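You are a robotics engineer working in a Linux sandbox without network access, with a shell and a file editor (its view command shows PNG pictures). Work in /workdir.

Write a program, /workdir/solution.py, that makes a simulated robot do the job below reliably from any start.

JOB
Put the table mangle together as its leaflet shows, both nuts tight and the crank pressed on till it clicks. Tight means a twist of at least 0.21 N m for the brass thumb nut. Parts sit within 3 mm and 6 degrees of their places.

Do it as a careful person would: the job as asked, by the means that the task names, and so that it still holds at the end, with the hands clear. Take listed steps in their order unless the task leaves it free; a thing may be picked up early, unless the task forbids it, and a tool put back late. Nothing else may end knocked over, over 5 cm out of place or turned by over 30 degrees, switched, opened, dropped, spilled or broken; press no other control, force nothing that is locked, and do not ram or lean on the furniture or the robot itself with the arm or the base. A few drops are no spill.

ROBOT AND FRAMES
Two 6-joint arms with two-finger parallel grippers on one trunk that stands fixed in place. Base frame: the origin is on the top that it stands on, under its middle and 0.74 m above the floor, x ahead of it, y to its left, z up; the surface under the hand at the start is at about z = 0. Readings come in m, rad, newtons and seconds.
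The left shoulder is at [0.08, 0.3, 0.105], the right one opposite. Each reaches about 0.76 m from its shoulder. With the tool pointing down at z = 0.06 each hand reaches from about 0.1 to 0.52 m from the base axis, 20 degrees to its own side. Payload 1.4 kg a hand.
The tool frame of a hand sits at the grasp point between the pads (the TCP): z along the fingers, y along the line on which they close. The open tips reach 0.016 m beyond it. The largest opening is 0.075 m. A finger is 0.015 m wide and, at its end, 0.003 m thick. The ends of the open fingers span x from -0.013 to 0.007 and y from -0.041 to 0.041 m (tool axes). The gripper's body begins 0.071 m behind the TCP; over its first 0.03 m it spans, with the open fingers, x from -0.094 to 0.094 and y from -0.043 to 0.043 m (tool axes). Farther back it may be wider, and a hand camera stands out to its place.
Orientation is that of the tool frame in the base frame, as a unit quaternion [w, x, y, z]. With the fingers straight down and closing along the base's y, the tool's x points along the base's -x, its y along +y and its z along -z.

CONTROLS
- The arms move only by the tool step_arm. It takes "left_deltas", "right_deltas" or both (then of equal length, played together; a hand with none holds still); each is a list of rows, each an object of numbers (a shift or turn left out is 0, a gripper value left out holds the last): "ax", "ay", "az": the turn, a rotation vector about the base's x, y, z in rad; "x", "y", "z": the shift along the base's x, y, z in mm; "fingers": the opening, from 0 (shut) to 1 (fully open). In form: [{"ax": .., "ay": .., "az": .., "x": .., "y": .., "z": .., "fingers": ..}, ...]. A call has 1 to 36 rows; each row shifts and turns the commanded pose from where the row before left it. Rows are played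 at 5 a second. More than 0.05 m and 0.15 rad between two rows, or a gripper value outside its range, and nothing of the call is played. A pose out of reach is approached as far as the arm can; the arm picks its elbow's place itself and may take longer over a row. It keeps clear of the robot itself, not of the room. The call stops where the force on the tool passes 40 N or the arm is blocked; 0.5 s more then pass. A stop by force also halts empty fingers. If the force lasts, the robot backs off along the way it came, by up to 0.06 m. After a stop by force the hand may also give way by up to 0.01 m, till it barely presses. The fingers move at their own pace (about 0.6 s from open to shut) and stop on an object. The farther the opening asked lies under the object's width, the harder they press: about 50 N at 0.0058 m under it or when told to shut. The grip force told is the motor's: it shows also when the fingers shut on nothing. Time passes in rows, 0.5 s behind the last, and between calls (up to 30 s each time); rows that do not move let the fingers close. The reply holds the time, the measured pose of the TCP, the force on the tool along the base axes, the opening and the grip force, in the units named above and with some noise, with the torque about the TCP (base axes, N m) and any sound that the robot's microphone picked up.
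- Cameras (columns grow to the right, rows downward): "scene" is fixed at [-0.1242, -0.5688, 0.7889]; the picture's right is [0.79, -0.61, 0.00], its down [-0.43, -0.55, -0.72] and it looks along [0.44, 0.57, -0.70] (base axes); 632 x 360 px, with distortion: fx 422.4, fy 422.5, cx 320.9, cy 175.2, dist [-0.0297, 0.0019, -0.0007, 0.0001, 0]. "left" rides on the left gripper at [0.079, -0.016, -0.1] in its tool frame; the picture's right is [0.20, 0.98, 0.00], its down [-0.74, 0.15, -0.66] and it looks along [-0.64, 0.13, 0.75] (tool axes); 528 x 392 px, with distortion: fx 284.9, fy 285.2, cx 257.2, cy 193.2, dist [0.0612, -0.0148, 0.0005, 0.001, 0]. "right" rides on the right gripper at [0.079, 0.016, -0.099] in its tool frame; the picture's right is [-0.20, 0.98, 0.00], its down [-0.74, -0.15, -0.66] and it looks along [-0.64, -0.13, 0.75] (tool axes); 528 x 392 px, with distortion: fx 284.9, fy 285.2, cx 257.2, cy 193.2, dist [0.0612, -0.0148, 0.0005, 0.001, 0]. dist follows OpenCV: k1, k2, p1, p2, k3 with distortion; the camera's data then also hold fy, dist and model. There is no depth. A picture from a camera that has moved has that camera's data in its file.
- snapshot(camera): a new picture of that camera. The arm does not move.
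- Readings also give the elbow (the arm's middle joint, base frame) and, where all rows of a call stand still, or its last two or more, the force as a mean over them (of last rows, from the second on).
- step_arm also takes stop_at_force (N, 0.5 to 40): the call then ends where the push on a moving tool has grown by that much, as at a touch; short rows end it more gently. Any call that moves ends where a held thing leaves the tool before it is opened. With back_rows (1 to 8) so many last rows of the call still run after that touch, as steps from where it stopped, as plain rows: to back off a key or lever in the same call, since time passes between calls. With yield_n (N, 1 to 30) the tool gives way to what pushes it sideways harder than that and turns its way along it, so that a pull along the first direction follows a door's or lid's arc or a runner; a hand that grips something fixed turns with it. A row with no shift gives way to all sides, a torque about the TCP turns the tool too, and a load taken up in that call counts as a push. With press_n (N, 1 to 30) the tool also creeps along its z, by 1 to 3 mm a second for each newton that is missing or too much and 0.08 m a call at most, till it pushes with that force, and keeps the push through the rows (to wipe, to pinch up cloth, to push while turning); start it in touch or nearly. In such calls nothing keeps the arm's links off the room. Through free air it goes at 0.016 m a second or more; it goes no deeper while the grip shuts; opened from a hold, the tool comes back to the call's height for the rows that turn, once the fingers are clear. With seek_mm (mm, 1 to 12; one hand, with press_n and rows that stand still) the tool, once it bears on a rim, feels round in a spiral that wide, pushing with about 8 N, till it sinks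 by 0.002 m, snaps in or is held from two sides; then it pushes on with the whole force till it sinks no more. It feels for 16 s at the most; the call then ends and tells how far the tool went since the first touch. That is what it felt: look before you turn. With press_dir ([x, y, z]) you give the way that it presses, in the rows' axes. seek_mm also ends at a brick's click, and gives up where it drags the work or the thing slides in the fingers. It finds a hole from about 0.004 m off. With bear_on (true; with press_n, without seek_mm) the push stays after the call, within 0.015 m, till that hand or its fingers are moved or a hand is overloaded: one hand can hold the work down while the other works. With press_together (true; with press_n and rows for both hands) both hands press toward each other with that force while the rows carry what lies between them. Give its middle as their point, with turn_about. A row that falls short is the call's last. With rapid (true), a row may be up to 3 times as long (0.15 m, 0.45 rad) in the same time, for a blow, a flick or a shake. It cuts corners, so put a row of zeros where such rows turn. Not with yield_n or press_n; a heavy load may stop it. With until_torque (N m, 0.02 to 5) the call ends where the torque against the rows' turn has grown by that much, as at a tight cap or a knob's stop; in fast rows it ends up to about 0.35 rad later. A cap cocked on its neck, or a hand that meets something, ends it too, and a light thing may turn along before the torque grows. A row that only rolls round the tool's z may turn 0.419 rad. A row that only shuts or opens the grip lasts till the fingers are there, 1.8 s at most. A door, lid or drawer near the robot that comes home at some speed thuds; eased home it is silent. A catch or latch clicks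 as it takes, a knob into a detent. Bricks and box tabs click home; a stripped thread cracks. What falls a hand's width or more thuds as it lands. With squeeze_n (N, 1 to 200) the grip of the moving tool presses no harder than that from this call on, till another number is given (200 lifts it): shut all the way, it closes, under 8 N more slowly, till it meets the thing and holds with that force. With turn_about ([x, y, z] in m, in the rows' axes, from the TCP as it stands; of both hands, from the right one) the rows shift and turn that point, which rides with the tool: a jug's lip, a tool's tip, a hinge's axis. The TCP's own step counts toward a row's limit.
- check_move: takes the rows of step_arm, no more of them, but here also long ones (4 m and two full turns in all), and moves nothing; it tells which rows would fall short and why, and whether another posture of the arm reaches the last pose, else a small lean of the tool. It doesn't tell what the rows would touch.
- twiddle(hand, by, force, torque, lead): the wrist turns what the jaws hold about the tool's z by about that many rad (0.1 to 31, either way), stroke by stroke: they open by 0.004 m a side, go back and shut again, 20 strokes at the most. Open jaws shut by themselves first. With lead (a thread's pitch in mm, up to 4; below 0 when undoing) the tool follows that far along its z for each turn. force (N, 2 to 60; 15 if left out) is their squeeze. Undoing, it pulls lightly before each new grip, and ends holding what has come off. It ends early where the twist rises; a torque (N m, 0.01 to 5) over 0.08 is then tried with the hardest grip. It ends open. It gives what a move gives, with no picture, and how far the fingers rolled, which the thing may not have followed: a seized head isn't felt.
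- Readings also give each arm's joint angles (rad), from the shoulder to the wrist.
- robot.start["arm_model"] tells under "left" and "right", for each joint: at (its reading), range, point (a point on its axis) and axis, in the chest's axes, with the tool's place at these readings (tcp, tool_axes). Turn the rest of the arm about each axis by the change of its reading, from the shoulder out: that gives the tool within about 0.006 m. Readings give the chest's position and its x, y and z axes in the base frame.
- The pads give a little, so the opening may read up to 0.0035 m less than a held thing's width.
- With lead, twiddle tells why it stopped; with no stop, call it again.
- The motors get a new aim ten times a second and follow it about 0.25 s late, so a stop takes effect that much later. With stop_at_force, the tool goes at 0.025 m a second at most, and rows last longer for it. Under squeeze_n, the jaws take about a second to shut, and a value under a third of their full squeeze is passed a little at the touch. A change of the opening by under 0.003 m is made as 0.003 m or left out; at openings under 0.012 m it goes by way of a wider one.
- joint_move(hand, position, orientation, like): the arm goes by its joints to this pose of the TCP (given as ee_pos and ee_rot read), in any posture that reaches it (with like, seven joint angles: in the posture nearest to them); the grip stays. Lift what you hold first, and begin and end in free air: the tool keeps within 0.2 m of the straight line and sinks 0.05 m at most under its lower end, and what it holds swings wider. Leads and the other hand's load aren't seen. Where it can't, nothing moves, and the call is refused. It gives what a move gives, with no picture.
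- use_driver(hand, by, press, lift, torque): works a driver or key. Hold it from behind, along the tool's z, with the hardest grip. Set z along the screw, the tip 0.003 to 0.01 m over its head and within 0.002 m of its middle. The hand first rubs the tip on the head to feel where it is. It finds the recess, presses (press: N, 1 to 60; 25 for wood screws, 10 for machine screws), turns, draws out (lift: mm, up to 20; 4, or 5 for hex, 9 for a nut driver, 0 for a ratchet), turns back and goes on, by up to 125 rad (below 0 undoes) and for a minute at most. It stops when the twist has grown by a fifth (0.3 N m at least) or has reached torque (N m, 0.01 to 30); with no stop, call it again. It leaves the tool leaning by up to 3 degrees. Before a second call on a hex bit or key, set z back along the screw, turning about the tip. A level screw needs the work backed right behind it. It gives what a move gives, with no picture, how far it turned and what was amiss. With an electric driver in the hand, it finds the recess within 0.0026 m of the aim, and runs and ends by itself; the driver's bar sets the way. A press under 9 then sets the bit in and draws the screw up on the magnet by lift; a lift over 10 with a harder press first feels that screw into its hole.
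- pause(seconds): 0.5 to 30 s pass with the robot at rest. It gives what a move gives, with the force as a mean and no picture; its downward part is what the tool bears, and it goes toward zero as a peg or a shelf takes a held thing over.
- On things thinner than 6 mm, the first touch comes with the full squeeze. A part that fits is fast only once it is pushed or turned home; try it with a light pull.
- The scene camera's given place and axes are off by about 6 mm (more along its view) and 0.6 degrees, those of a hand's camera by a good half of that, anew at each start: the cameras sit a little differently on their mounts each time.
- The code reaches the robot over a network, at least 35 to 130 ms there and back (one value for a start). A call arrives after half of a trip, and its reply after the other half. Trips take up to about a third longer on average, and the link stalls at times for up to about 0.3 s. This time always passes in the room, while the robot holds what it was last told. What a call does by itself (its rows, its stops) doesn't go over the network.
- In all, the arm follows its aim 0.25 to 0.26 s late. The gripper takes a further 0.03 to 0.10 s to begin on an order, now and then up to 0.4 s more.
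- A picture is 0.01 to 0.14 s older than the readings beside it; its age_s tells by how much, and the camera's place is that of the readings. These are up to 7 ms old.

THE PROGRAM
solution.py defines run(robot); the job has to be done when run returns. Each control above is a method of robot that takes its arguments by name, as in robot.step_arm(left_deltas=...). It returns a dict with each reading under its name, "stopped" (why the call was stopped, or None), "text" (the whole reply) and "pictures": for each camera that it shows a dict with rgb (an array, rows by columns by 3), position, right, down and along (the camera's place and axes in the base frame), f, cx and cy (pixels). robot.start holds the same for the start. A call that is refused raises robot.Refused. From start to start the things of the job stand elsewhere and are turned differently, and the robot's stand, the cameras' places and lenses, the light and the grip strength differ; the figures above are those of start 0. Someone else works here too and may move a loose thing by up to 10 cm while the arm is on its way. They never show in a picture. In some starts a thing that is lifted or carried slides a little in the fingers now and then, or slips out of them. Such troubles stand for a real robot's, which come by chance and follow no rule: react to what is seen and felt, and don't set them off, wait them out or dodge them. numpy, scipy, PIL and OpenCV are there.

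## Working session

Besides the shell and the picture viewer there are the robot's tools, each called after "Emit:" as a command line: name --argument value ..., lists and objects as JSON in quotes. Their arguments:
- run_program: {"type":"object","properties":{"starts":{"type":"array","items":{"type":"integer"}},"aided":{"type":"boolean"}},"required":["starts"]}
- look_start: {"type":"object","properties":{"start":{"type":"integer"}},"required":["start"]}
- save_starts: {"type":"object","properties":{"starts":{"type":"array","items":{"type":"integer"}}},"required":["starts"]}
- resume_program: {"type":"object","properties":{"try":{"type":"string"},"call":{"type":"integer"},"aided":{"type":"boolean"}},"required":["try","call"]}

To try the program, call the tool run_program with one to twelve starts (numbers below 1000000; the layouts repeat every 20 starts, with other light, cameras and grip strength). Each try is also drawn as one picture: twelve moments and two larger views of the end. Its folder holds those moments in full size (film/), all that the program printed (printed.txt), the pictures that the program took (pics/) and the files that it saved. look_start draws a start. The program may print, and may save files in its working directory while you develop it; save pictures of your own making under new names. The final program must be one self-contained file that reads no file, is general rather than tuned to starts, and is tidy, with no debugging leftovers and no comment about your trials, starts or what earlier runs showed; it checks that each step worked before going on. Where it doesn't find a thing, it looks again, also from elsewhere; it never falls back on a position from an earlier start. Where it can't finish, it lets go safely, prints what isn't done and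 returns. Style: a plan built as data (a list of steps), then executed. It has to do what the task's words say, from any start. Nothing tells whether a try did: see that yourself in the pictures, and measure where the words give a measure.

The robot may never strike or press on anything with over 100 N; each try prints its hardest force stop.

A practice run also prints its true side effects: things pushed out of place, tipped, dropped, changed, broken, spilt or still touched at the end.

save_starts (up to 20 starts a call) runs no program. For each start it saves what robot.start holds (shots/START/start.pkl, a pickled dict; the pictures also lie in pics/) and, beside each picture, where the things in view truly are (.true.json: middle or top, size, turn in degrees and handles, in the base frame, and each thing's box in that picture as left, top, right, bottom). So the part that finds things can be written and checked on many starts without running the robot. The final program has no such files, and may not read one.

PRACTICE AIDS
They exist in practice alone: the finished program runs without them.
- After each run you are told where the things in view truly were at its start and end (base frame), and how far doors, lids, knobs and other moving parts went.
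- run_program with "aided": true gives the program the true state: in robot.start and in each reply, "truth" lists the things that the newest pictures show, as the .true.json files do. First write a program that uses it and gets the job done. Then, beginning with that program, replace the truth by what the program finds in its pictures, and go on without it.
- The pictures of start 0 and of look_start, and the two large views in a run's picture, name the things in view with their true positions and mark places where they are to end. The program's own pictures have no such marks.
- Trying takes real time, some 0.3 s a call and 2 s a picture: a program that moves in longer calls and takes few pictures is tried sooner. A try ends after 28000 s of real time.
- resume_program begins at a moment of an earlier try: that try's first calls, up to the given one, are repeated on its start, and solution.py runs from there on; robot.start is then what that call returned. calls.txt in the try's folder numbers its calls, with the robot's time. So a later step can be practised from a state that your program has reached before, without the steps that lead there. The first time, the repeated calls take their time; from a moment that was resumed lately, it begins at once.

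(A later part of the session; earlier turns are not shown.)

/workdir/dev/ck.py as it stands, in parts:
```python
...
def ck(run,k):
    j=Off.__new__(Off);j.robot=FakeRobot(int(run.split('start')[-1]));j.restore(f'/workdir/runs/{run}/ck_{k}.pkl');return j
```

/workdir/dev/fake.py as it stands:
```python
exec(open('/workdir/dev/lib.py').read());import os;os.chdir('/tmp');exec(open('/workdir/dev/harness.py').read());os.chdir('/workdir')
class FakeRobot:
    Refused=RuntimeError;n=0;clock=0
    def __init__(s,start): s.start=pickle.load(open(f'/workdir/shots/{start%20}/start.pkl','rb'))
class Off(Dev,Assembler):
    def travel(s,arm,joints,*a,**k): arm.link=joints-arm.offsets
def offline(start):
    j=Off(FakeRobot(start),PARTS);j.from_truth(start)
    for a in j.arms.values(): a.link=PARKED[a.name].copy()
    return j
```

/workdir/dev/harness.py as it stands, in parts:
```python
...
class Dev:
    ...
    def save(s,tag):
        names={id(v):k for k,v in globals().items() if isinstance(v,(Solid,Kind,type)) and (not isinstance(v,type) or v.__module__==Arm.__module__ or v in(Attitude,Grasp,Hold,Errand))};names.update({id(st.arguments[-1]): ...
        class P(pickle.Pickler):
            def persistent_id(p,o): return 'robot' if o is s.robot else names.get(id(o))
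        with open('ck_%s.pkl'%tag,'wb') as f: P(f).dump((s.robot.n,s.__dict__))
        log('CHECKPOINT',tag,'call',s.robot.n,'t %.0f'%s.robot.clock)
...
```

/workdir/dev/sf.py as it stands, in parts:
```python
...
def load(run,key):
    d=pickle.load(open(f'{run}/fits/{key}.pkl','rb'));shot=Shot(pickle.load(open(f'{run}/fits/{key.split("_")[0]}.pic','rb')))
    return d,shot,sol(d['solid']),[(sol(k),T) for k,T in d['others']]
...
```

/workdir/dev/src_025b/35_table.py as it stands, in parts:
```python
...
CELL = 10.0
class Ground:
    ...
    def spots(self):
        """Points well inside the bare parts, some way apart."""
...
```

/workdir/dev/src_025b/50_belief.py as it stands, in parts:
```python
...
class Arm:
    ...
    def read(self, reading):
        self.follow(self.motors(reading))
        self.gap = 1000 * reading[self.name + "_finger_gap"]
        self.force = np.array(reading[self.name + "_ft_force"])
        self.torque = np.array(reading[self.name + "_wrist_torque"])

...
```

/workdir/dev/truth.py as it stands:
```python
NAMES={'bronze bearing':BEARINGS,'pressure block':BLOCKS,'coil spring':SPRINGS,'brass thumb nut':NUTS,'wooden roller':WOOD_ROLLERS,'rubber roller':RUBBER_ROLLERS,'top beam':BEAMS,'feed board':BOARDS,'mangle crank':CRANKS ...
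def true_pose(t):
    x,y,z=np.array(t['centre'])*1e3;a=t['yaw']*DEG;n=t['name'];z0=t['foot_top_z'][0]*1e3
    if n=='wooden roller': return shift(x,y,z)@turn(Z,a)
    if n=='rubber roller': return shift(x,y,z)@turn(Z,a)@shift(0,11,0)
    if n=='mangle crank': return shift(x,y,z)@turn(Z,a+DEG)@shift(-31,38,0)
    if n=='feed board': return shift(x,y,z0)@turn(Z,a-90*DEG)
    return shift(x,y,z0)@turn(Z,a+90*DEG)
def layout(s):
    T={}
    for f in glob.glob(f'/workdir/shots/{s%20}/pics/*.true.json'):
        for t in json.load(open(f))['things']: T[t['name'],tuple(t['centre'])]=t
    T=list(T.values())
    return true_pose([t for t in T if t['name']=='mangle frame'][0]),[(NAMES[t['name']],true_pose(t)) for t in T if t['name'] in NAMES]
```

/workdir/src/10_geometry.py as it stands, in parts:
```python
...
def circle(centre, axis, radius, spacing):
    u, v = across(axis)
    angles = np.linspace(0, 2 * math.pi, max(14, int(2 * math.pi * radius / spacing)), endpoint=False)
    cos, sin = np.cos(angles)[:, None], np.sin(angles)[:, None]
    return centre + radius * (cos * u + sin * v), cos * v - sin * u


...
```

```bash
cd /workdir; cat src/65_grasping.py; cat dev/ck.py
```

```text
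# ----------------------------------------------------------------------------
# Kinds of parts, their seats in the frame, and the choice of grasps
# ----------------------------------------------------------------------------

PAD = 8.0
LIFT = 40.0
OPENING = 15.0
UNFIT = 99.0

# The pads close along `line` on `width`, at the distance `back` before `centre` as the tool comes. In a pinch
# that `swivels` the part can turn between the pads.
Pinch = namedtuple("Pinch", "centre line width cost back swivels", defaults=(0.0, 0.0, False))
Grasp = namedtuple("Grasp", "tool width cost swivels")
Hold = namedtuple("Hold", "cost arm grasp pose joints attitude", defaults=(0,))


class Kind:
    """A sort of part: its shape, the turns that leave it alike, how it can lie and where it can be pinched."""

    def __init__(self, name, solid, colour, pinches, ups=(Z,), axis=Z, order=1, flips=False, squeeze=25.0, weight=0.2):
        self.name, self.solid, self.colour, self.squeeze, self.weight = name, solid, colour, squeeze, weight
        self.axis, self.order, self.flips, self.middle = axis, order, flips, solid.surface.mean(0)
        self.size = solid.extents.max()
        self.ends = [np.eye(4), shift(*self.middle) @ turn(X, math.pi) @ shift(*-self.middle)][:1 + flips]
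        self.alike = np.array([end @ turn(axis, 2 * math.pi * k / order) for end in self.ends for k in range(order)])
        self.load = thinned(solid.surface, max(5.0, self.size / 24))
        self.rests = [self.resting(unit(up)) for up in ups]
        self.grasps = [grasp for pinch in pinches for grasp in self.grasps_for(pinch)]
        self.tools = np.array([grasp.tool for grasp in self.grasps])

    def resting(self, up):
        """The pose in which the part lies on the origin with one of its directions pointing up."""
        pose = turn(unit(np.cross(up, Z)) if abs(up[2]) < 1 else X, math.acos(up[2])) @ shift(*-self.middle)
        return shift(z=-apply(pose, self.solid.surface)[:, 2].min()) @ pose

    def headings(self, rest, step):
        """The turns about the vertical that give unlike poses of a lying part."""
        upright = abs((rest[:3, :3] @ self.axis)[2]) > 0.99
        return np.arange(0, 360 / (self.order if upright else 1), step) * DEG

    def tilt_step(self, pinch):
        return 5 if pinch.swivels else 15 if pinch.back or self.axis[1] else 7.5 if self.size < 100 else 5

    def grasps_for(self, pinch):
        balls, ahead = hand_balls("left", pinch.width + 8), across(pinch.line)[0]
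        for side in BOTH:
            level = shift(*pinch.centre)
            level[:3, :3] = np.array([np.cross(side * pinch.line, ahead), side * pinch.line, ahead]).T
            for tilt in np.arange(0, 360, self.tilt_step(pinch)) * DEG:
                tool = level @ turn(Y, tilt) @ shift(z=-PAD - pinch.back)
                if (self.solid.distance(apply(tool, balls[:, :3])) - balls[:, 3]).min() > 2:
                    yield Grasp(tool, pinch.width, pinch.cost, pinch.swivels)

    def nearest(self, pose, like):
        """Of the poses that are as good as `pose`, the one that is nearest to `like`."""
        pose = min(pose @ self.alike, key=lambda other: apart(other, like)[1])
        if self.order > 2:
            u, v = across(self.axis)
            seen = pose[:3, :3].T @ like[:3, :3]
            return pose @ turn(self.axis, math.atan2(v @ seen @ u - u @ seen @ v, u @ seen @ u + v @ seen @ v))
        return pose


def roller_kind(name, solid, colour, weight):
    return Kind(name, solid, colour, [Pinch((0, 0, 0), X, 44)], axis=Y, order=24, squeeze=200, weight=weight)


def slider_kind(name, solid, colour, top, middle, ups, weight):
    pinches = [Pinch((0, 0, top), Y, 15), Pinch((0, 0, middle), Y, 15, 0.25, 6), Pinch((0, 0, middle), X, 27, 0.25, 6)]
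    return Kind(name, solid, colour, pinches, ups, order=2, weight=weight)


FRAMES = Kind("frame", FRAME, "green", [], order=2)
LADEN_RESTS = Kind("roller rest", LADEN_REST, "wood", [])
BEARINGS = slider_kind("bearing", BEARING, "metal", 20.5, 11, (Z, Y, X, -Z), 0.6)
BLOCKS = slider_kind("pressure block", BLOCK, "cream", 24, 16, (Z, Y, X), 0.2)
SPRINGS = Kind("spring", SPRING, "red", [Pinch((0, 0, 17), Y, 16.3), Pinch((0, 0, 14), Y, 16.3, 0.2, 5)], (Z, X),
               order=24, flips=True)
NUTS = Kind("nut", NUT, "metal", [Pinch((0, 0, 14.5), Y, 28), Pinch((0, 0, 11), Y, 28, 0.25, 3),
                                  Pinch((0, 0, 7), Y, 28, 0.3)], (Z, -Z, X, (0.65, 0, 0.76)), order=24)
WOOD_ROLLERS = roller_kind("wooden roller", WOOD_ROLLER, "wood", 4.0)
RUBBER_ROLLERS = roller_kind("rubber roller", RUBBER_ROLLER, "blue", 5.5)
BEAMS = Kind("top beam", BEAM, "green", [Pinch((0, y, z), X, width, cost + abs(y) / 150) for y in (-20, 0, 20)
                                         for z, width, cost in ((21, 13.6, 0), (10.5, 60, 0.05))],
             order=2, squeeze=200, weight=4.0)
BOARDS = Kind("feed board", BOARD, "wood", [Pinch((19.25, y, z), X, 11.5, abs(y) / 300 + (z - 20) / 30)
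                                            for y in (-50, -25, 0, 25, 50) for z in (20, 24)], squeeze=200, weight=0.7)
CRANKS = Kind("crank", CRANK, "green", [Pinch(HANDLE, X, 22, 0, 1, True), Pinch((0, -7, 0), X, 22, 0.1, 1),
                                        Pinch((32, -19.6, 0), Y, 8.8, 0.1, 1)], (Z, -Z), squeeze=200, weight=0.8)
ROLLERS = (WOOD_ROLLERS, RUBBER_ROLLERS)


class Part(Body):
    """One of the mangle's parts: loose on the table, in a hand or in a seat of the frame."""

    def __init__(self, kind):
        super().__init__(kind.name, kind.solid, np.eye(4))
        self.kind, self.seat, self.setbacks = kind, None, np.zeros((2, len(kind.grasps)))
        self.tries, self.in_the_open, self.upset = 0, False, False

    @property
    def middle(self):
        return apply(self.placed(), self.kind.middle)

    def wobble(self, sigma):
        """The covariance of errors along and about the parent's axes, turning about the pads or the middle."""
        back = inverse(self.local)
        pivot = apply(back, PAD * Z) if isinstance(self.parent, Arm) else self.kind.middle
        carry = np.kron(np.eye(2), back[:3, :3])
        carry[:3, 3:] = np.cross(pivot, back[:3, :3].T).T
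        return carry @ np.diag(sigma ** 2) @ carry.T

    def straying(self):
        """The covariance of a move that the part may have made unnoticed."""
        if isinstance(self.parent, Arm):
            return self.wobble(sigmas((4, 0.3, 4), (0.6, 9, 0.6)))
        if self.seat is not None:
            return self.wobble(sigmas(1 + 5 * np.abs(self.seat.out), (3, 3, 1)))
        return self.wobble(sigmas((5, 5, 0.05), (0.02, 0.02, min(10.0, 400 / self.kind.size))))


# A seat is a pose in the frame. The part goes in against `out`, in one of the `attitudes`. Along that way it
# waits at `hover`, meets the frame at `entry`, is safely in from `enough` on and is let go at `release`.
@dataclass(eq=False)
class Seat:
    pose: np.ndarray
    attitudes: list
    out: np.ndarray
    hover: float
    entry: float
    enough: float
    release: float
    play: float


# A way of holding a part as it goes in, and the shifts that the hand has to make once it is in.
Attitude = namedtuple("Attitude", "pose cost onward", defaults=((),))

BEARING_Z, WOOD_Z, RUBBER_Z, BLOCK_Z, THREAD_Z, TIGHT_Z = 34.0, 58.0, 102.0, 102.0, 171.5, 165.0


def seat_at(pose, heights, leans=(0,), lean_axis=Y, play=1.1):
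    attitudes = [Attitude(pose @ turn(unit(lean_axis), lean * DEG), 0.05 * abs(lean)) for lean in leans]
    return Seat(pose, attitudes, Z, *np.array(heights) - pose[2, 3], play)


def bearing_seat(side):
    return seat_at(shift(0, side * POST_Y, BEARING_Z), POST_TOP + np.array([40, 0, -4, -8]))


def roller_seat(z):
    return seat_at(shift(z=z), (STUD_TOP + 25, POST_TOP + 22, z + 4, z), play=2.0)


def block_seat(side):
    return seat_at(shift(0, side * POST_Y, BLOCK_Z), POST_TOP + np.array([40, 0, -5, -11]))


def spring_seat(side):
    return seat_at(shift(0, side * POST_Y, BLOCK_Z + 26.5), BLOCK_Z + np.array([62, 38, 33, 27.5]))


def nut_seat(side):
    return seat_at(shift(-side * STUD_X, side * POST_Y, THREAD_Z), STUD_TOP + np.array([12, 0, -3, -6]), play=0.6)


def board_seat(side):
    pose = turn(Z, (1 - side) * math.pi / 2) @ shift(PIN_X + 4, 0, SHELF_TOP)
    return seat_at(pose, PIN_TOP + np.array([13, 1, -4, -9]), (0, 2, 4, 6, 8))


def beam_seat():
    return seat_at(shift(z=PILLAR_TOP), STUD_TOP + np.array([8, 0, -3, -24]), range(0, -13, -2), (-STUD_X, POST_Y, 0))


def crank_seat():
    """The crank goes on with its arm about level, and is then let down by its handle till it hangs."""
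    hanging, attitudes = shift(0, -146, RUBBER_Z) @ turn(Y, math.pi / 2), []
    for angle in np.array([-105, -90, -75, -60, 60, 75, 90, 105]) * DEG:
        arc = [apply(hanging @ turn(Y, part * angle), HANDLE) for part in np.linspace(1, 0, 5)]
        attitudes.append(Attitude(hanging @ turn(Y, angle), 0.3 * abs(abs(angle) - math.pi / 2), arc[1:] - arc[0]))
    return Seat(hanging, attitudes, -Y, 30, 16, 8, 2, 0.8)


def strain(joints, room, tools):
    """The cost of a posture that is near the joints' limits or has the tool far from upright."""
    leaning = np.arccos(np.clip(-tools[..., 2, 2], -1, 1))
    cost = 1.2 * np.clip(1 - room / 0.22, 0, 1) ** 2 + 0.15 * leaning ** 2 + 0.03 * np.abs(joints[..., 4:]).sum(-1)
    return np.where(room > 0.045, cost + 0.3, UNFIT)


def holds(space, kind, grasps, pose, way, floor=0.0, opening=OPENING):
    """For each of some grasps, by their numbers, the best hold for moving a part from a pose by each shift of a way."""
    arm, poses, numbers = space.arm, pose @ kind.alike, list(grasps)
    tools = poses[:, None] @ np.array([grasp.tool for grasp in grasps.values()]).reshape(-1, 4, 4)
    joints = np.array([arm.solve(shift(*step) @ tools) for step in way])
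    costs = strain(joints[0], arm.room(joints).min(0), tools)
    costs[np.abs(np.nan_to_num(joints[0] - joints[-1])).max(-1) > 1.0] = UNFIT
    found = {}
    for column in np.flatnonzero((costs < UNFIT).any(0)):
        grasp = grasps[numbers[column]]
        rows = [row for row in np.argsort(costs[:, column])[:12] if costs[row, column] < UNFIT]
        gap = min(grasp.width + opening, FULL_GAP)
        clear = space.clearance(joints[:, rows, column].reshape(-1, 6), gap, floor=floor).reshape(len(way), -1).min(0)
        total = np.where(clear > 0.3, costs[rows, column] + 0.4 * np.clip(1 - clear / 4, 0, 1) ** 2 + grasp.cost, UNFIT)
        if total.min() < UNFIT:
            row = rows[total.argmin()]
            found[numbers[column]] = Hold(total.min(), arm, grasp, poses[row], joints[:, row, column])
    return found


def bottom(kind, pose):
    return apply(pose, kind.solid.surface)[:, 2].min()


def lifting_holds(space, kind, grasps, pose):
    return holds(space, kind, grasps, pose, [0 * Z, LIFT * Z], bottom(kind, pose))


def seating_holds(space, kind, grasps, frame, seat):
    found = {}
    for attitude, (pose, cost, onward) in enumerate(seat.attitudes):
        way = [seat.release * seat.out, *onward, seat.entry * seat.out, seat.hover * seat.out]
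        fitting = {index: grasp for index, grasp in grasps.items() if grasp.swivels or not len(onward)}
        for index, hold in holds(space, kind, fitting, frame @ pose, way @ frame[:3, :3].T, opening=6).items():
            if index not in found or hold.cost + cost < found[index].cost:
                found[index] = hold._replace(cost=hold.cost + cost, attitude=attitude)
    return found


def hold_costs(kind, found):
    return np.array([found[index].cost if index in found else UNFIT for index in range(len(kind.grasps))])


def rough_costs(arm, kind, rest, spots):
    """For a part lying at each spot: the cost of each grasp, going by the arm's joints and the table alone."""
    costs = np.full((len(spots), len(kind.grasps)), UNFIT)
    for index, grasp in enumerate(kind.grasps):
        tools, balls = rest @ kind.alike @ grasp.tool, hand_balls(arm.name, grasp.width + OPENING)
        tools = tools[(apply(tools, balls[:, :3])[..., 2] - balls[:, 3]).min(1) > 0.3]
        if len(tools):
            tools = spots[:, None] @ tools
            joints = np.array([arm.solve(shift(z=up) @ tools) for up in (0, LIFT)])
            costs[:, index] = strain(joints[0], arm.room(joints).min(0), tools).min(1) + grasp.cost
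    return costs


def cheapest_chain(first, between, last, most=3):
    """The cheapest sequence of grasps, and of the resting places between them, from costs by grasp."""
    reach, trail, best = first, [], (UNFIT, [], [])
    for _ in range(most + 1):
        total = reach + last
        if total.min() < best[0]:
            grasps, places = [total.argmin()], []
            for put_with, taken_at in trail[::-1]:
                places.insert(0, taken_at[grasps[0]])
                grasps.insert(0, put_with[places[0]])
            best = total.min(), grasps, places
        if not len(between):
            break
        down = reach + between
        up = down.min(1)[:, None] + between
        trail.append((down.argmin(1), up.argmin(0)))
        reach = up.min(0)
    return best
exec(open('/workdir/dev/fake.py').read())
def ck(run,k):
    j=Off.__new__(Off);j.robot=FakeRobot(int(run.split('start')[-1]));j.restore(f'/workdir/runs/{run}/ck_{k}.pkl');return j
```

```bash
cd /workdir; cat src/90_plan.py; grep -n "STEP 1[7-9]\|STEP 20" runs/026_start101/log.txt; awk '/STEP 18/{f=1} f' runs/026_start101/log.txt | grep -v "match\|tried\|^.*play \|SIGHT\|fingers" | cut -c1-220 | head -80; ls runs/026_start101 runs/026_start101/film
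```

```text
# ----------------------------------------------------------------------------
# The plan
# ----------------------------------------------------------------------------

ATTEMPTS = 10
RIGHT, LEFT, FRONT, REAR = -1, 1, -1, 1
Step = namedtuple("Step", "title action arguments", defaults=((),))


def fitting(title, kind, seat):
    return Step("fit the " + title, Assembler.fit, (kind, seat))


def build_plan():
    """The steps in the leaflet's order."""
    nuts, crank = {"right": nut_seat(RIGHT), "left": nut_seat(LEFT)}, crank_seat()
    return [
        Step("fold the arms back", Assembler.fold_arms),
        Step("find the frame", Assembler.find_frame),
        Step("take the measure of the arms", Assembler.calibrate_arms),
        Step("find the parts", Assembler.survey),
        fitting("right bearing", BEARINGS, bearing_seat(RIGHT)),
        fitting("left bearing", BEARINGS, bearing_seat(LEFT)),
        fitting("wooden roller", WOOD_ROLLERS, roller_seat(WOOD_Z)),
        fitting("rubber roller", RUBBER_ROLLERS, roller_seat(RUBBER_Z)),
        fitting("right pressure block", BLOCKS, block_seat(RIGHT)),
        fitting("left pressure block", BLOCKS, block_seat(LEFT)),
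        fitting("right spring", SPRINGS, spring_seat(RIGHT)),
        fitting("left spring", SPRINGS, spring_seat(LEFT)),
        fitting("top beam", BEAMS, beam_seat()),
        *[fitting(side + " nut", NUTS, seat) for side, seat in nuts.items()],
        *[Step(f"tighten the {side} nut", Assembler.tighten, (seat,)) for side, seat in nuts.items()],
        fitting("front feed board", BOARDS, board_seat(FRONT)),
        fitting("rear feed board", BOARDS, board_seat(REAR)),
        fitting("crank", CRANKS, crank),
        Step("press the crank on", Assembler.press_crank, (crank,)),
    ]


def carry_out(assembler, step):
    """Try a step till it has worked; tells whether it did."""
    dropped = None
    for attempt in range(ATTEMPTS):
        assembler.attempt = attempt
        try:
            if dropped is not None:
                assembler.recover(dropped)
            step.action(assembler, *step.arguments)
            return True
        except (Trouble, ValueError, np.linalg.LinAlgError) as trouble:
            print(f"{step.title}: {trouble}")
            dropped = isinstance(trouble, Dropped)
    with suppress(Trouble):
        assembler.recover(dropped)
    return False


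def run(robot):
    plan = build_plan()
    assembler = Assembler(robot, [step.arguments[0] for step in plan if step.action is Assembler.fit])
    while plan and carry_out(assembler, plan[0]):
        plan.pop(0)
    carry_out(assembler, Step("take the hands away", Assembler.withdraw))
    print("Not done: " + "; ".join(step.title for step in plan) if plan else "The mangle is put together.")
1862:STEP 17 fit the front feed board #1025 t1761
1931:STEP 18 fit the rear feed board #1065 t1823
2033:STEP 19 fit the crank #1130 t1946
2147:STEP 20 press the crank on #1204 t2079
STEP 18 fit the rear feed board #1065 t1823
    #1070 l frame sup 0.73 n 58 fit [-1.7  0.2 -0.4] [ 0.1  0.2 -0. ] d 279
    #1070 l feed board sup 0.70 n 382 fit [2.2 0.8 3.5] [-0.4  0.9 -0.1] d 280
  PLAN 2.3 LR [(235, 7, 6)] w12 pick 0/0.43 seat 50/0.16
    #1073 l frame sup 0.58 n 69 fit [-0.4  1.9 -1.9] [ 0.2 -0.   0. ] d 364
    #1073 l feed board sup 0.69 n 271 fit [2.7 0.3 0.9] [ 0.2 -0.6 -0. ] d 187
    #1075 l frame sup 0.66 n 54 fit [-0.4  0.6 -0.9] [ 0. -0. -0.] d 356
    #1075 l feed board sup 0.70 n 277 fit [ 0.   0.2 -0.5] [ 0.1 -0.4 -0. ] d 171
    #1077 l frame sup 0.69 n 30 fit [-0.   0.4 -0.4] [ 0. -0. -0.] d 348
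    #1077 l feed board sup 0.69 n 280 fit [-0.1  0.4 -0.7] [ 0.1 -0.1 -0.1] d 155
    #1081 l frame sup 0.59 n 65 fit [-0.5  0.5 -0.8] [ 0.1 -0.  -0.1] d 363
    #1081 l feed board sup 0.68 n 156 fit [0.4 0.8 0.1] [ 1.3 -0.2 -0.6] d 152
  PLAN 2.0 LR [(235, 7, 6)] w12 pick held seat 50/0.16
    #1083 l frame sup 0.47 n 54 fit [ 1.7 -0.4  1.5] [-0.1 -0.1  0. ] d 327
    #1083 l feed board sup 0.63 n 160 fit [-0.2 -0.4 -4.4] [-0.7  0.   0.5] d 153
    #1091 l frame sup 0.48 n 76 fit [-1.9  0.1 -1.7] [ 0.1  0.1 -0.1] d 328
    #1091 l feed board sup 0.71 n 224 fit [ 0.2  1.5 -0. ] [ 0.2 -0.3  0.2] d 187
  PLAN 1.4 R [] w12 pick 50/0.56 seat 50/0.16
    #1096 r frame sup 0.51 n 378 fit [-1.4  1.4  0.7] [0.2 0.  0.1] d 370
    #1096 r feed board sup 0.62 n 245 fit [-1.8  1.2 -0.3] [ 0.   0.1 -0.2] d 172
    #1098 r frame sup 0.51 n 341 fit [-0.6 -0.2 -0.3] [-0.  0.  0.] d 368
    #1098 r feed board sup 0.58 n 206 fit [-0.2 -0.   0.2] [-0.1 -0.7 -0.1] d 167
    #1100 r frame sup 0.51 n 295 fit [-1.1  0.2 -0.8] [ 0. -0.  0.] d 366
    #1100 r feed board sup 0.48 n 160 fit [-0.4  0.2  0.4] [-0.  -0.8 -0.1] d 162
    #1105 r frame sup 0.50 n 288 fit [-0.5  0.1  0.6] [-0.1 -0.   0. ] d 372
    #1105 r feed board sup 0.58 n 160 fit [0.5 0.  0.8] [-0.  -0.2 -0.1] d 162
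  PLAN 0.9 R [] w12 pick held seat 50/0.16
    #1108 r frame sup 0.40 n 115 fit [ 3.9 -1.2  0.8] [ 0.1 -0.3 -0.2] d 208
    #1108 r feed board sup 0.45 n 149 fit [ 0.1 -1.4 -3.2] [-4.8  0.7  0.1] d 162
    #1110 r frame sup 0.33 n 143 fit [ 1.7 -0.5  0.7] [ 0.1 -0.3 -0.1] d 201
    #1110 r feed board sup 0.45 n 150 fit [-0.   0.1 -0. ] [-0.1  0.4  0. ] d 161
    #1114 r frame sup 0.36 n 143 fit [1.5 0.7 1.1] [ 0.1 -0.3  0.1] d 202
    #1114 r feed board sup 0.45 n 151 fit [-0.1  0.1 -0. ] [-0.   0.3 -0.1] d 161
    #1115 l frame sup 0.59 n 229 fit [ 0.6 -1.6  1.3] [-0.2 -0.1 -0.3] d 424
    #1115 l feed board sup 0.70 n 234 fit [-0.8 -1.2 -0.5] [-0.1 -1.  -0.3] d 343
    #1117 r frame sup 0.37 n 129 fit [0.8 0.7 0.5] [ 0.  -0.1  0.1] d 200
    #1117 r feed board sup 0.48 n 150 fit [-0.   0.5 -0.1] [-0.   0.2 -0.1] d 160
    #1118 l frame sup 0.57 n 235 fit [0.4 0.  0.3] [-0.   0.  -0.1] d 423
    #1118 l feed board sup 0.59 n 317 fit [-0.  -1.  -0.8] [-0.2 -1.2 -0.2] d 345
  #1122 t1939 above right off [ 0.5  0.3 -0.3] [ 0.1  0.1 -0.1] F [-1.5  0.1 -1.8] gap 11.0 W 0.79
  #1123 t1940 work right off [-0.3  0.   0.2] [ 0.1 -0.2  0. ] F [-5.  -0.9 -2.3] gap 11.0 W 0.79
  #1124 t1942 work right off [ 0.2  0.4 -1.6] [ 0.2 -0.1  0.1] F [ 1.5 -0.4  0.2] gap 11.0 W 0.79
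    #1125 r frame sup 0.52 n 129 fit [-0.1 -0.4 -0.5] [0.2 0.  0.1] d 190
    #1125 r feed board sup 0.48 n 139 fit [-0.1  0.6 -0. ] [0.  0.3 0. ] d 160
    #1126 l frame sup 0.61 n 273 fit [0.3 0.3 0.3] [-0.1  0.1 -0.1] d 423
    #1126 l feed board sup 0.53 n 291 fit [ 0.7 -0.1 -1. ] [-0.  -0.7 -0.1] d 360
  REL in feed board [51.5  0.5 69. ] [0.1 3.8 0. ]
    #1129 r frame sup 0.47 n 122 fit [0.5 0.7 0.5] [ 0.1 -0.   0.1] d 206
    #1129 r feed board sup 0.63 n 174 fit [0.2 1.6 0.2] [ 0.1 -0.9 -0. ] d 168
    #1130 l frame sup 0.59 n 304 fit [0.2 0.2 0.1] [-0.1  0.1 -0. ] d 423
    #1130 l feed board sup 0.62 n 324 fit [ 0.1  0.4 -0.5] [ 0.2 -0.5 -0. ] d 362
  REL seat True feed board [52.2  0.7 67. ] [ 0.1 -1.  -0.1]
CHECKPOINT 19 call 1130 t 1946
STEP 19 fit the crank #1130 t1946
    #1136 r crank sup 0.57 n 243 fit [-0.1 -0.5  1.4] [-0.2 -0.5 -0.1] d 224
  PLAN 1.9 RR [(146, -200, 10)] w22 pick 0/0.24 seat 25/0.51
    #1139 r crank sup 0.68 n 205 fit [ 0.6 -0.7  0.5] [ 0.1 -0.7 -0.2] d 156
    #1141 r crank sup 0.65 n 192 fit [ 0.1 -0.1 -0.5] [ 0.  -0.5 -0.1] d 137
    #1143 r crank sup 0.55 n 188 fit [ 0.1 -0.5 -0.1] [-0.3 -0.5 -0.1] d 123
    #1150 r crank sup 0.67 n 110 fit [-0.9 -0.2  0.8] [-0.3  0.2 -0.2] d 119
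  PLAN 1.5 RR [(156, -545, 10)] w22 pick held seat 25/0.51
    #1152 r crank sup 0.60 n 111 fit [ 0.1  0.  -0.3] [ 0.1 -0.9 -0.2] d 117
TROUBLE #1157 fit the crank: there is something under the crank 
 Traceback (most recent call last):
  File "solution.py", line 2438, in fit
    self.confirm(part, part.seat is None and self.insert(self.bring(part, seat), seat))
                                                         ~~~~~~~~~~^^^^^^^^^^^^
  File "solution.py", line 2426, in bring
    self.put_down(pick.arm, place)
    ~~~~~~~~~~~~~^^^^^^^^^^^^^^^^^
  File "solution.py", line 2340, in put_down
    raise Trouble(f"there is something under the {part.name}")
<run_path>.Trouble: there is something under the crank

  PLAN 1.9 RR [(146, -200, 10)] w22 pick held seat 25/0.51
    #1161 r crank sup 0.66 n 111 fit [-0.3  0.  -1.4] [ 0.1  2.2 -0.1] d 118
    #1169 r crank sup 0.60 n 176 fit [-0.5  1.7  0.9] [0.5 0.1 0. ] d 156
  PLAN 0.8 R [] w22 pick 20/0.30 seat 25/0.51
    #1172 r crank sup 0.68 n 183 fit [0.6 2.3 1. ] [0.2 0.1 0.4] d 186
    #1174 r crank sup 0.68 n 183 fit [0.4 0.6 0.2] [0.1 0.  0.1] d 168
runs/026_start101:
calls.txt
ck_1.pkl
ck_10.pkl
ck_11.pkl
ck_12.pkl
ck_13.pkl
ck_14.pkl
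ck_15.pkl
ck_16.pkl
ck_17.pkl
ck_18.pkl
ck_19.pkl
ck_2.pkl
ck_20.pkl
ck_21.pkl
ck_3.pkl
ck_4.pkl
ck_5.pkl
ck_6.pkl
ck_7.pkl
ck_8.pkl
ck_9.pkl
film
film.png
fits
log.txt
pics
printed.txt
scans
solution.py
stiff.txt

runs/026_start101/film:
00_0s.png
01_62s.png
02_131s.png
03_210s.png
04_333s.png
05_512s.png
06_783s.png
07_966s.png
08_1188s.png
09_1461s.png
10_1800s.png
11_2154s.png
```

```bash
cd /workdir; cat dev/harness.py | head -150; cat dev/fake.py | head -60
```

```text
# ---- development harness ----
import pickle,os,time,json,glob,traceback,types
np.set_printoptions(precision=2,suppress=True,linewidth=170)
LOG=open('log.txt','w')
def log(*a): print(*a,file=LOG,flush=True)
exec(open('/workdir/dev/truth.py').read())
class Counted:
    def __init__(s,robot,n=0): s.robot,s.n,s.start,s.Refused,s.clock,s.last=robot,n,robot.start,robot.Refused,0,None
    def __getattr__(s,name):
        def f(**kw):
            r=getattr(s.robot,name)(**kw);s.n+=1;s.clock=r.get('clock',s.clock);s.last=r
            extra=[l for l in r['text'].split('\n') if not l.startswith(('left_','right_','clock','chest','taken','left joints','right joints'))]
            if extra and name!='check_move': log('   #%d t%.0f'%(s.n,s.clock),'SAYS',extra)
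            return r
        return f
def short(T): v=as_motion(T);return '%s %s'%(np.round(v[:3],1),np.round(v[3:]/DEG,1))
class Dev:
    def note(s,tag,arm,tool):
        a=arm.placed();log('  #%d t%.0f'%(s.robot.n,s.robot.clock),tag,arm.name,'off',np.round(a[:3,3]-tool[:3,3],1),np.round(Rotation.from_matrix(a[:3,:3]@tool[:3,:3].T).as_rotvec()/DEG,1),'F',arm.force,'gap %.1f W %.2f'%(arm.gap,arm.weight))
    def save_rel(s,tag,part): log('  REL',tag,part.name,short(relative(s.frame,part)))
    def play(s,arm,path,*a,**k):
        super().play(arm,path,*a,**k);q=np.atleast_2d(path)[-1];T=link_poses(arm.parent.local,q)[-1]
        log('      play #%d'%s.robot.n,arm.name[0],len(np.atleast_2d(path)),'off',np.round(arm.placed()[:3,3]-T[:3,3],1),'dq',(arm.joints-q)/DEG,'push',arm.push.astype(int),'c',arm.bias/DEG,'w',arm.band/DEG,'F',arm.force,'W %.2f'%arm.weight)
        with open('stiff.txt','a') as f: print(arm.name,*solve_joints(arm_base(arm.name),arm.aim),*arm.motors(s.robot.last),*arm.force,*arm.torque,file=f)
    def set_fingers(s,arm,gap,**k):
        n=s.robot.n;super().set_fingers(arm,gap,**k);log('      fingers #%d'%s.robot.n,arm.name[0],'to %.0f: %.1f'%(gap,arm.gap),k,s.robot.last[arm.name+'_grip_force'],'LATE'*(s.robot.n>n+1))
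    def snapshot(s,arm):
        shot=super().snapshot(arm);shot.n=s.robot.n;shot.pic=s.robot.last['pictures'][arm.name];shot.pic['gains']=np.median(arm.gains,0);return shot
    def noted(s,arm,shot,body,before,fit):
        if fit.count:
            log('    #%d'%shot.n,arm.name[0],body.name,'sup %.2f n %d'%(fit.support,fit.count),'fit',short(motion(fit.values)),'d %.0f'%np.linalg.norm(before[:3,3]))
            os.makedirs('fits',exist_ok=True)
            sid=lambda so:([k for k,v in globals().items() if v is so]+[float(2*so.pieces[0].corners[0,1]+1.6) if isinstance(so.pieces[0],Hull) else 0])[0]
            pickle.dump(dict(solid=sid(body.solid),before=before,pose=before@motion(fit.values),others=[(sid(so),T) for so,T in s.in_sight(arm,body)],sup=fit.support,camera=arm.camera.placed(),hand=arm.name),open('fits/%d_%s.pkl'%(shot.n,body.name.split()[-1]),'wb'))
            if not os.path.exists('fits/%d.pic'%shot.n): pickle.dump(shot.pic,open('fits/%d.pic'%shot.n,'wb'))
    def report(s):
        for t in s.things: log('   thing',t.name,short(relative(s.frame,t)) if getattr(t,'seat',None) else short(t.placed()))
        for a in s.arms.values(): log('   arm',a.name,a.error[:6]/DEG,short(inverse(arm_base(a.name))@a.parent.local),'mount',short(inverse(camera_mount(a.name))@a.camera.local))
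    def save(s,tag):
        names={id(v):k for k,v in globals().items() if isinstance(v,(Solid,Kind,type)) and (not isinstance(v,type) or v.__module__==Arm.__module__ or v in(Attitude,Grasp,Hold,Errand))};names.update({id(st.arguments[-1]):k for k,st in enumerate(PLAN) if st.arguments})
        class P(pickle.Pickler):
            def persistent_id(p,o): return 'robot' if o is s.robot else names.get(id(o))
        with open('ck_%s.pkl'%tag,'wb') as f: P(f).dump((s.robot.n,s.__dict__))
        log('CHECKPOINT',tag,'call',s.robot.n,'t %.0f'%s.robot.clock)
    def restore(s,path):
        class U(pickle.Unpickler):
            def persistent_load(u,k): return s.robot if k=='robot' else PLAN[k].arguments[-1] if isinstance(k,int) else globals()[k]
        n,d=U(open(path,'rb')).load();s.__dict__.update(d);s.robot.n=n
        for p in [s.frame,*s.parts]: p.__dict__.setdefault('upset',False)
        for a in s.arms.values(): a.__dict__.setdefault('gains',[])
        s.attempt=0;s.finds=s.finds if isinstance(s.finds,dict) else {}
    def from_truth(s,start):
        F,parts=layout(start);s.zones=[leaflet_zone(F)];s.suppose(s.frame,None,F,sigmas((1,1,.05),(.02,.02,.7)));s.things=[s.frame]
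        for k,T in parts:
            p=[p for p in s.parts if p.kind is k and p not in s.things][0];s.suppose(p,None,T,sigmas((2,2,1),(.3,.3,2)));s.things.append(p)
        a,b=[t.local for t in s.things[1:] if t.kind.axis[1]];R=a.copy();R[:3,3]=(a[:3,3]+b[:3,3])/2*(1,1,0);s.rest.local=R;s.things.append(s.rest)
    def strayed(s,body,fit): log('    STRAYED',body.name,'%.2f'%fit.support,short(motion(fit.values)))
    def matched(s,kind,rest,pose,full,contrast):
        if full>.4: log('       match',kind.name,rest,short(pose),'full %.2f contrast %.2f'%(full,contrast))
    def tried(s,kind,pose,support,bonus): log('       tried',kind.name,short(pose),'sup %.2f bonus %.2f'%(support,bonus))
    def picture(s,arm,shot,*a):
        if hasattr(shot,'n') and not os.path.exists('scans/%d_0.pkl'%shot.n):
            os.makedirs('scans',exist_ok=True)
            pickle.dump(dict(pic=shot.pic,hand=arm.name,camera=arm.camera.placed(),link={h:a.link for h,a in s.arms.items()},arms={h:(a.error,a.parent.local,a.camera.local,a.gap) for h,a in s.arms.items()},things=[(t.name,t.placed()) for t in s.things if t not in a]),open('scans/%d_0.pkl'%shot.n,'wb'))
        return super().picture(arm,shot,*a)
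    def sightings(s,pic,*a):
        t=time.process_time();r=super().sightings(pic,*a)
        log('   SIGHT #%d'%getattr(pic.shot,'n',0),'%.1fs'%(time.process_time()-t),[(x.kind.name,'%.2f'%x.worth,tuple(int(v) for v in x.pose[:3,3])) for x in r]);return r
    def agreed_poses(s,pics,part,*a):
        t=time.process_time();r=super().agreed_poses(pics,part,*a)
        log('   AGREED',[getattr(p.shot,'n',0) for p in pics],part.name,'%.1fs'%(time.process_time()-t),[short(x) for x in r]);return r
    def against_truth(s,start):
        F,parts=layout(start);G=min((s.frame.placed(),s.frame.placed()@turn(Z,math.pi)),key=lambda T:apart(T,F)[1]);out=['frame %.0f/%.1f'%(apart(G,F)[0],apart(G,F)[1]/DEG)]
        for p in s.parts:
            if p not in s.things: out.append('MISSING '+p.name);continue
            if p.seat: continue
            P=F@inverse(G)@p.placed();e=[apart(P,p.kind.nearest(T,P)) for k,T in parts if k is p.kind]
            d,a=min(e) if e else (0,0);log('   TRUTH',p.name,'%.1f %.1f'%(d,a/DEG),short(P))
            if d>6 or a>8*DEG: out.append('%s %.0f/%.0f'%(p.name,d,a/DEG))
        return out
PLAN=build_plan();PARTS=[st.arguments[0] for st in PLAN if st.action is Assembler.fit]
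def start_number(): return int(os.getcwd().split('start')[-1].split('_')[0])
def _planned(s,cost,grasps,stops,count,poses,pick,place):
    tilt=lambda h:'held' if h.pose is None else '%.0f/%.2f'%(np.degrees(np.arccos(-(h.pose@h.grasp.tool)[2,2])),h.arm.room(h.joints).min())
    s.last_plan='%.1f %s %s w%.0f pick %s seat %s'%(cost,''.join('LR'[g//count] for g in grasps),[tuple(int(v) for v in poses[k][:3,3]) for k in stops],place.grasp.width,tilt(pick),tilt(place));s.last_place=place;log('  PLAN',s.last_plan)
Dev.planned=_planned
exec(open('/workdir/dev/lib.py').read());import os;os.chdir('/tmp');exec(open('/workdir/dev/harness.py').read());os.chdir('/workdir')
class FakeRobot:
    Refused=RuntimeError;n=0;clock=0
    def __init__(s,start): s.start=pickle.load(open(f'/workdir/shots/{start%20}/start.pkl','rb'))
class Off(Dev,Assembler):
    def travel(s,arm,joints,*a,**k): arm.link=joints-arm.offsets
def offline(start):
    j=Off(FakeRobot(start),PARTS);j.from_truth(start)
    for a in j.arms.values(): a.link=PARKED[a.name].copy()
    return j
```

```bash
cd /workdir; cat > dev/gm.py <<'E'
# gm.py RUN K [x,y ...] : scene picture with ground map
import sys
exec(open('/workdir/dev/ck.py').read())
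run,k=sys.argv[1],int(sys.argv[2])
j=ck(run,k);g=j.ground
from PIL import Image
pics=sorted(glob.glob(f'/workdir/runs/{run}/pics/*scene*.png'));print(pics)
im=np.array(Image.open(pics[-1]).convert('RGB'))
m=np.zeros(g.bare.shape+(3,),np.uint8);m[g.bare]=(200,200,200);m[g.covered]=(200,60,60)
m=cv2.resize(m[::-1,::-1],None,fx=8,fy=8,interpolation=cv2.INTER_NEAREST).copy()
def px(p): return int((g.ys[-1]-p[1])/CELL*8+4),int((g.xs[-1]-p[0])/CELL*8+4)
for p in g.spots(): cv2.circle(m,px(p),4,(0,0,255),-1)
for a in sys.argv[3:]: cv2.circle(m,px([float(v) for v in a.split(',')]),7,(0,160,0),2)
im=cv2.resize(im,(m.shape[1],int(im.shape[0]*m.shape[1]/im.shape[1])))
Image.fromarray(np.vstack([im,m])).save('/workdir/v/a.png')
E
export OMP_NUM_THREADS=1; python3 dev/gm.py 026_start101 19 156,-545 146,-200; sed -n 2085,2147p runs/026_start101/log.txt | grep "play\|fingers" | cut -c1-150 | head -5; grep -n "#115[1-9]\|#1160" runs/026_start101/log.txt | cut -c1-200
```

```text
['/workdir/runs/026_start101/pics/000_scene.png']
      play #1162 r 4 off [-1.1 -0.2 -1.6] dq [ 0.68  0.38  0.23 -0.34  0.23  0.7 ] push [-1  1  1 -1 -1 -1] c [-0.18  0.09  0.07 -0.29  0.08  0.26] w 
      play #1163 r 1 off [-1.1  0.4 -0.2] dq [ 0.58  0.15 -0.02 -0.1   0.12  0.51] push [-1 -1  1 -1 -1 -1] c [-0.24  0.05  0.07 -0.28  0.07  0.21] w 
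      play #1164 r 1 off [-0.7 -1.6 -0.3] dq [ 0.32 -0.12  0.15  0.24  0.07  0.25] push [-1 -1  1  1 -1 -1] c [-0.27  0.07  0.09 -0.33  0.06  0.18] w 
      play #1165 r 1 off [-0.2  0.2 -0.9] dq [ 0.07  0.03  0.19 -0.3  -0.02  0.  ] push [-1  1 -1 -1 -1 -1] c [-0.26  0.07  0.05 -0.28  0.07  0.18] w 
      play #1166 r 5 off [ 0.4 -0.1  4.2] dq [-0.26 -0.24 -0.89  1.3  -0.07 -0.33] push [-1  1  1 -1 -1 -1] c [-0.26  0.07  0.05 -0.28  0.07  0.18] w 
2062:      play #1151 r 26 off [-0.4  0.2 -1.2] dq [-0.05 -0.27  0.57 -0.6   0.01 -0.13] push [-1 -1  1 -1  1  1] c [ 0.02 -0.13  0.28 -0.13  0.07  0.44] w [0.12 0.28 0.16 0.26 0.2  0.22] F [ 0.9 -3.5
2063:    #1152 r crank sup 0.60 n 111 fit [ 0.1  0.  -0.3] [ 0.1 -0.9 -0.2] d 117
2064:      play #1153 r 4 off [0.1 0.5 3.1] dq [ 0.   -0.49 -0.13  0.46  0.03  0.35] push [-1  1  1 -1 -1  1] c [ 0.02  0.02  0.31 -0.24  0.08  0.44] w [0.12 0.3  0.16 0.26 0.2  0.23] F [-0.6  0.7  0.
2065:      play #1154 r 1 off [-0.6  0.9  1.8] dq [ 0.01 -0.22 -0.12  0.46  0.18  0.07] push [-1  1  1 -1 -1 -1] c [ 0.02  0.07  0.32 -0.33  0.08  0.42] w [0.12 0.31 0.17 0.27 0.2  0.23] F [-0.8  1.3 
2066:      play #1155 r 1 off [-0.6  0.9  2. ] dq [ 0.01 -0.24 -0.14  0.5   0.18  0.05] push [-1  1  1 -1 -1 -1] c [ 0.02  0.11  0.33 -0.42  0.01  0.42] w [0.12 0.31 0.17 0.27 0.2  0.23] F [-0.1  1.4 
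2067:      play #1156 r 1 off [-0.6  1.   1.3] dq [ 0.01 -0.16 -0.07  0.42  0.12 -0.03] push [-1  1  1 -1 -1 -1] c [ 0.02  0.13  0.32 -0.49 -0.02  0.42] w [0.12 0.32 0.17 0.28 0.2  0.23] F [0.7 2.  2.
2068:      play #1157 r 6 off [-0.5  1.   9.8] dq [ 0.   -0.85 -1.22  2.26  0.08 -0.  ] push [-1  1  1 -1 -1 -1] c [ 0.02  0.13  0.32 -0.49 -0.02  0.42] w [0.12 0.32 0.17 0.28 0.2  0.23] F [-0.5  0.7 
2069:TROUBLE #1157 fit the crank: there is something under the crank 
2081:      play #1158 r 4 off [ 0.6  0.7 -3.4] dq [-0.    0.48  0.27 -0.31 -0.25 -0.01] push [-1 -1 -1  1 -1 -1] c [ 0.02  0.13  0.32 -0.49 -0.02  0.42] w [0.12 0.32 0.17 0.28 0.2  0.23] F [-0.4 -0.4 
2083:      play #1160 r 72 off [-1.1 -0.1 -1.8] dq [ 0.27 -0.05  0.4  -0.43 -0.13  0.39] push [ 1 -1  1  1  1 -1] c [-0.07  0.17  0.17 -0.34  0.11  0.35] w [0.12 0.32 0.17 0.29 0.21 0.23] F [ 0.5 -0.2
```

View /workdir/v/a.png

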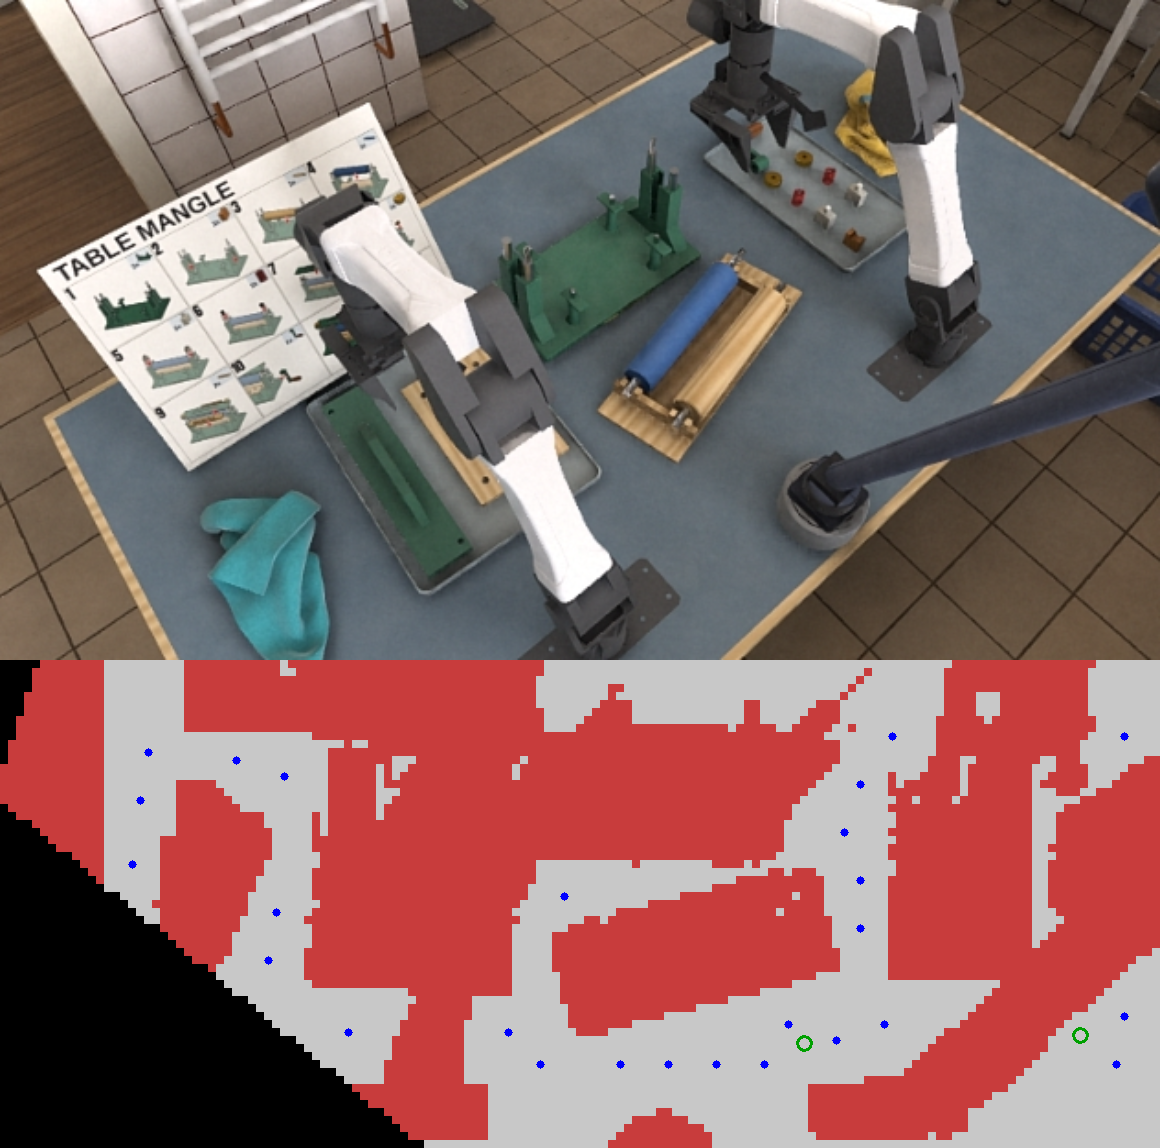

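```bash
cd /workdir; python3 - <<'E'
import json,glob
for s in range(20):
    seen={}
    for f in glob.glob(f'shots/{s}/pics/*.true.json')+glob.glob(f'shots/{s}/*.true.json'):
        d=json.load(open(f))
        L=d if isinstance(d,list) else d.get('things',d)
        for t in L: seen[t['name']]=t
    if s==0: print(list(seen)); print([t for n,t in seen.items() if 'shirt' in n])
    out=[]
    for n,t in seen.items():
        if any(k in n for k in('shirt','towel','tray','frame','cloth')):
            out.append('%s %s %s'%(n[:10],[round(v*1000) for v in t.get('middle',t.get('top',[]))],[round(v*1000) for v in t['size']] if 'frame' not in n and 'tray' not in n else ''))
    print(s,'; '.join(out))
E
grep -n "Ground(" -B12 -A10 src/75_finding.py
```

```text
['mangle frame', 'bronze bearing', 'pressure block', 'coil spring', 'wooden roller', 'rubber roller', 'feed board', 'top beam', 'brass thumb nut', 'mangle crank', 'small parts tray']
[]
0 mangle fra [] ; small part [] 
1 mangle fra [] ; long parts [] 
2 mangle fra [] ; small part [] 
125-        seen = inverse(picture.camera) @ pose
126-        fit = fit_edges(picture.shot, lambda v: [(kind.solid, seen @ motion(v))], doubt + noise, picture.others)
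127-        pose, doubt = pose @ motion(fit.values), np.linalg.inv(np.linalg.inv(doubt + noise) + 0.1 * fit.information)
128-        credits.append(credit(picture, kind, pose, fit))
129-    return np.mean(credits[len(pictures):]), pose
130-
131-
132-class Finder(Station):
133-    """Looks the table over for parts whose places are not known."""
134-
135-    def __init__(self, robot, kinds):
136-        super().__init__(robot, kinds)
137:        self.ground = Ground(Shot(robot.start["pictures"]["scene"], 1.0))
138-        self.rest = Body("roller rest", REST, np.eye(4))
139-        self.finds, self.mirages, self.unseen = {}, [], np.ones(Ground.cells.shape[:2])
140-        self.leads = {part.kind: 0 * self.unseen for part in (self.frame, *self.parts)}
141-
142-    def lead(self, kind, point, scatter, weight):
143-        """Note a reason to look for a kind of part round a point."""
144-        self.leads[kind] = np.maximum(self.leads.get(kind, 0), weight * nearness(point, scatter))
145-
146-    def miss(self, part):
147-        """A part is not where it was thought to be, though probably not far from there."""Traceback (most recent call last):
  File "<stdin>", line 12, in <module>
KeyError: 'size'
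```

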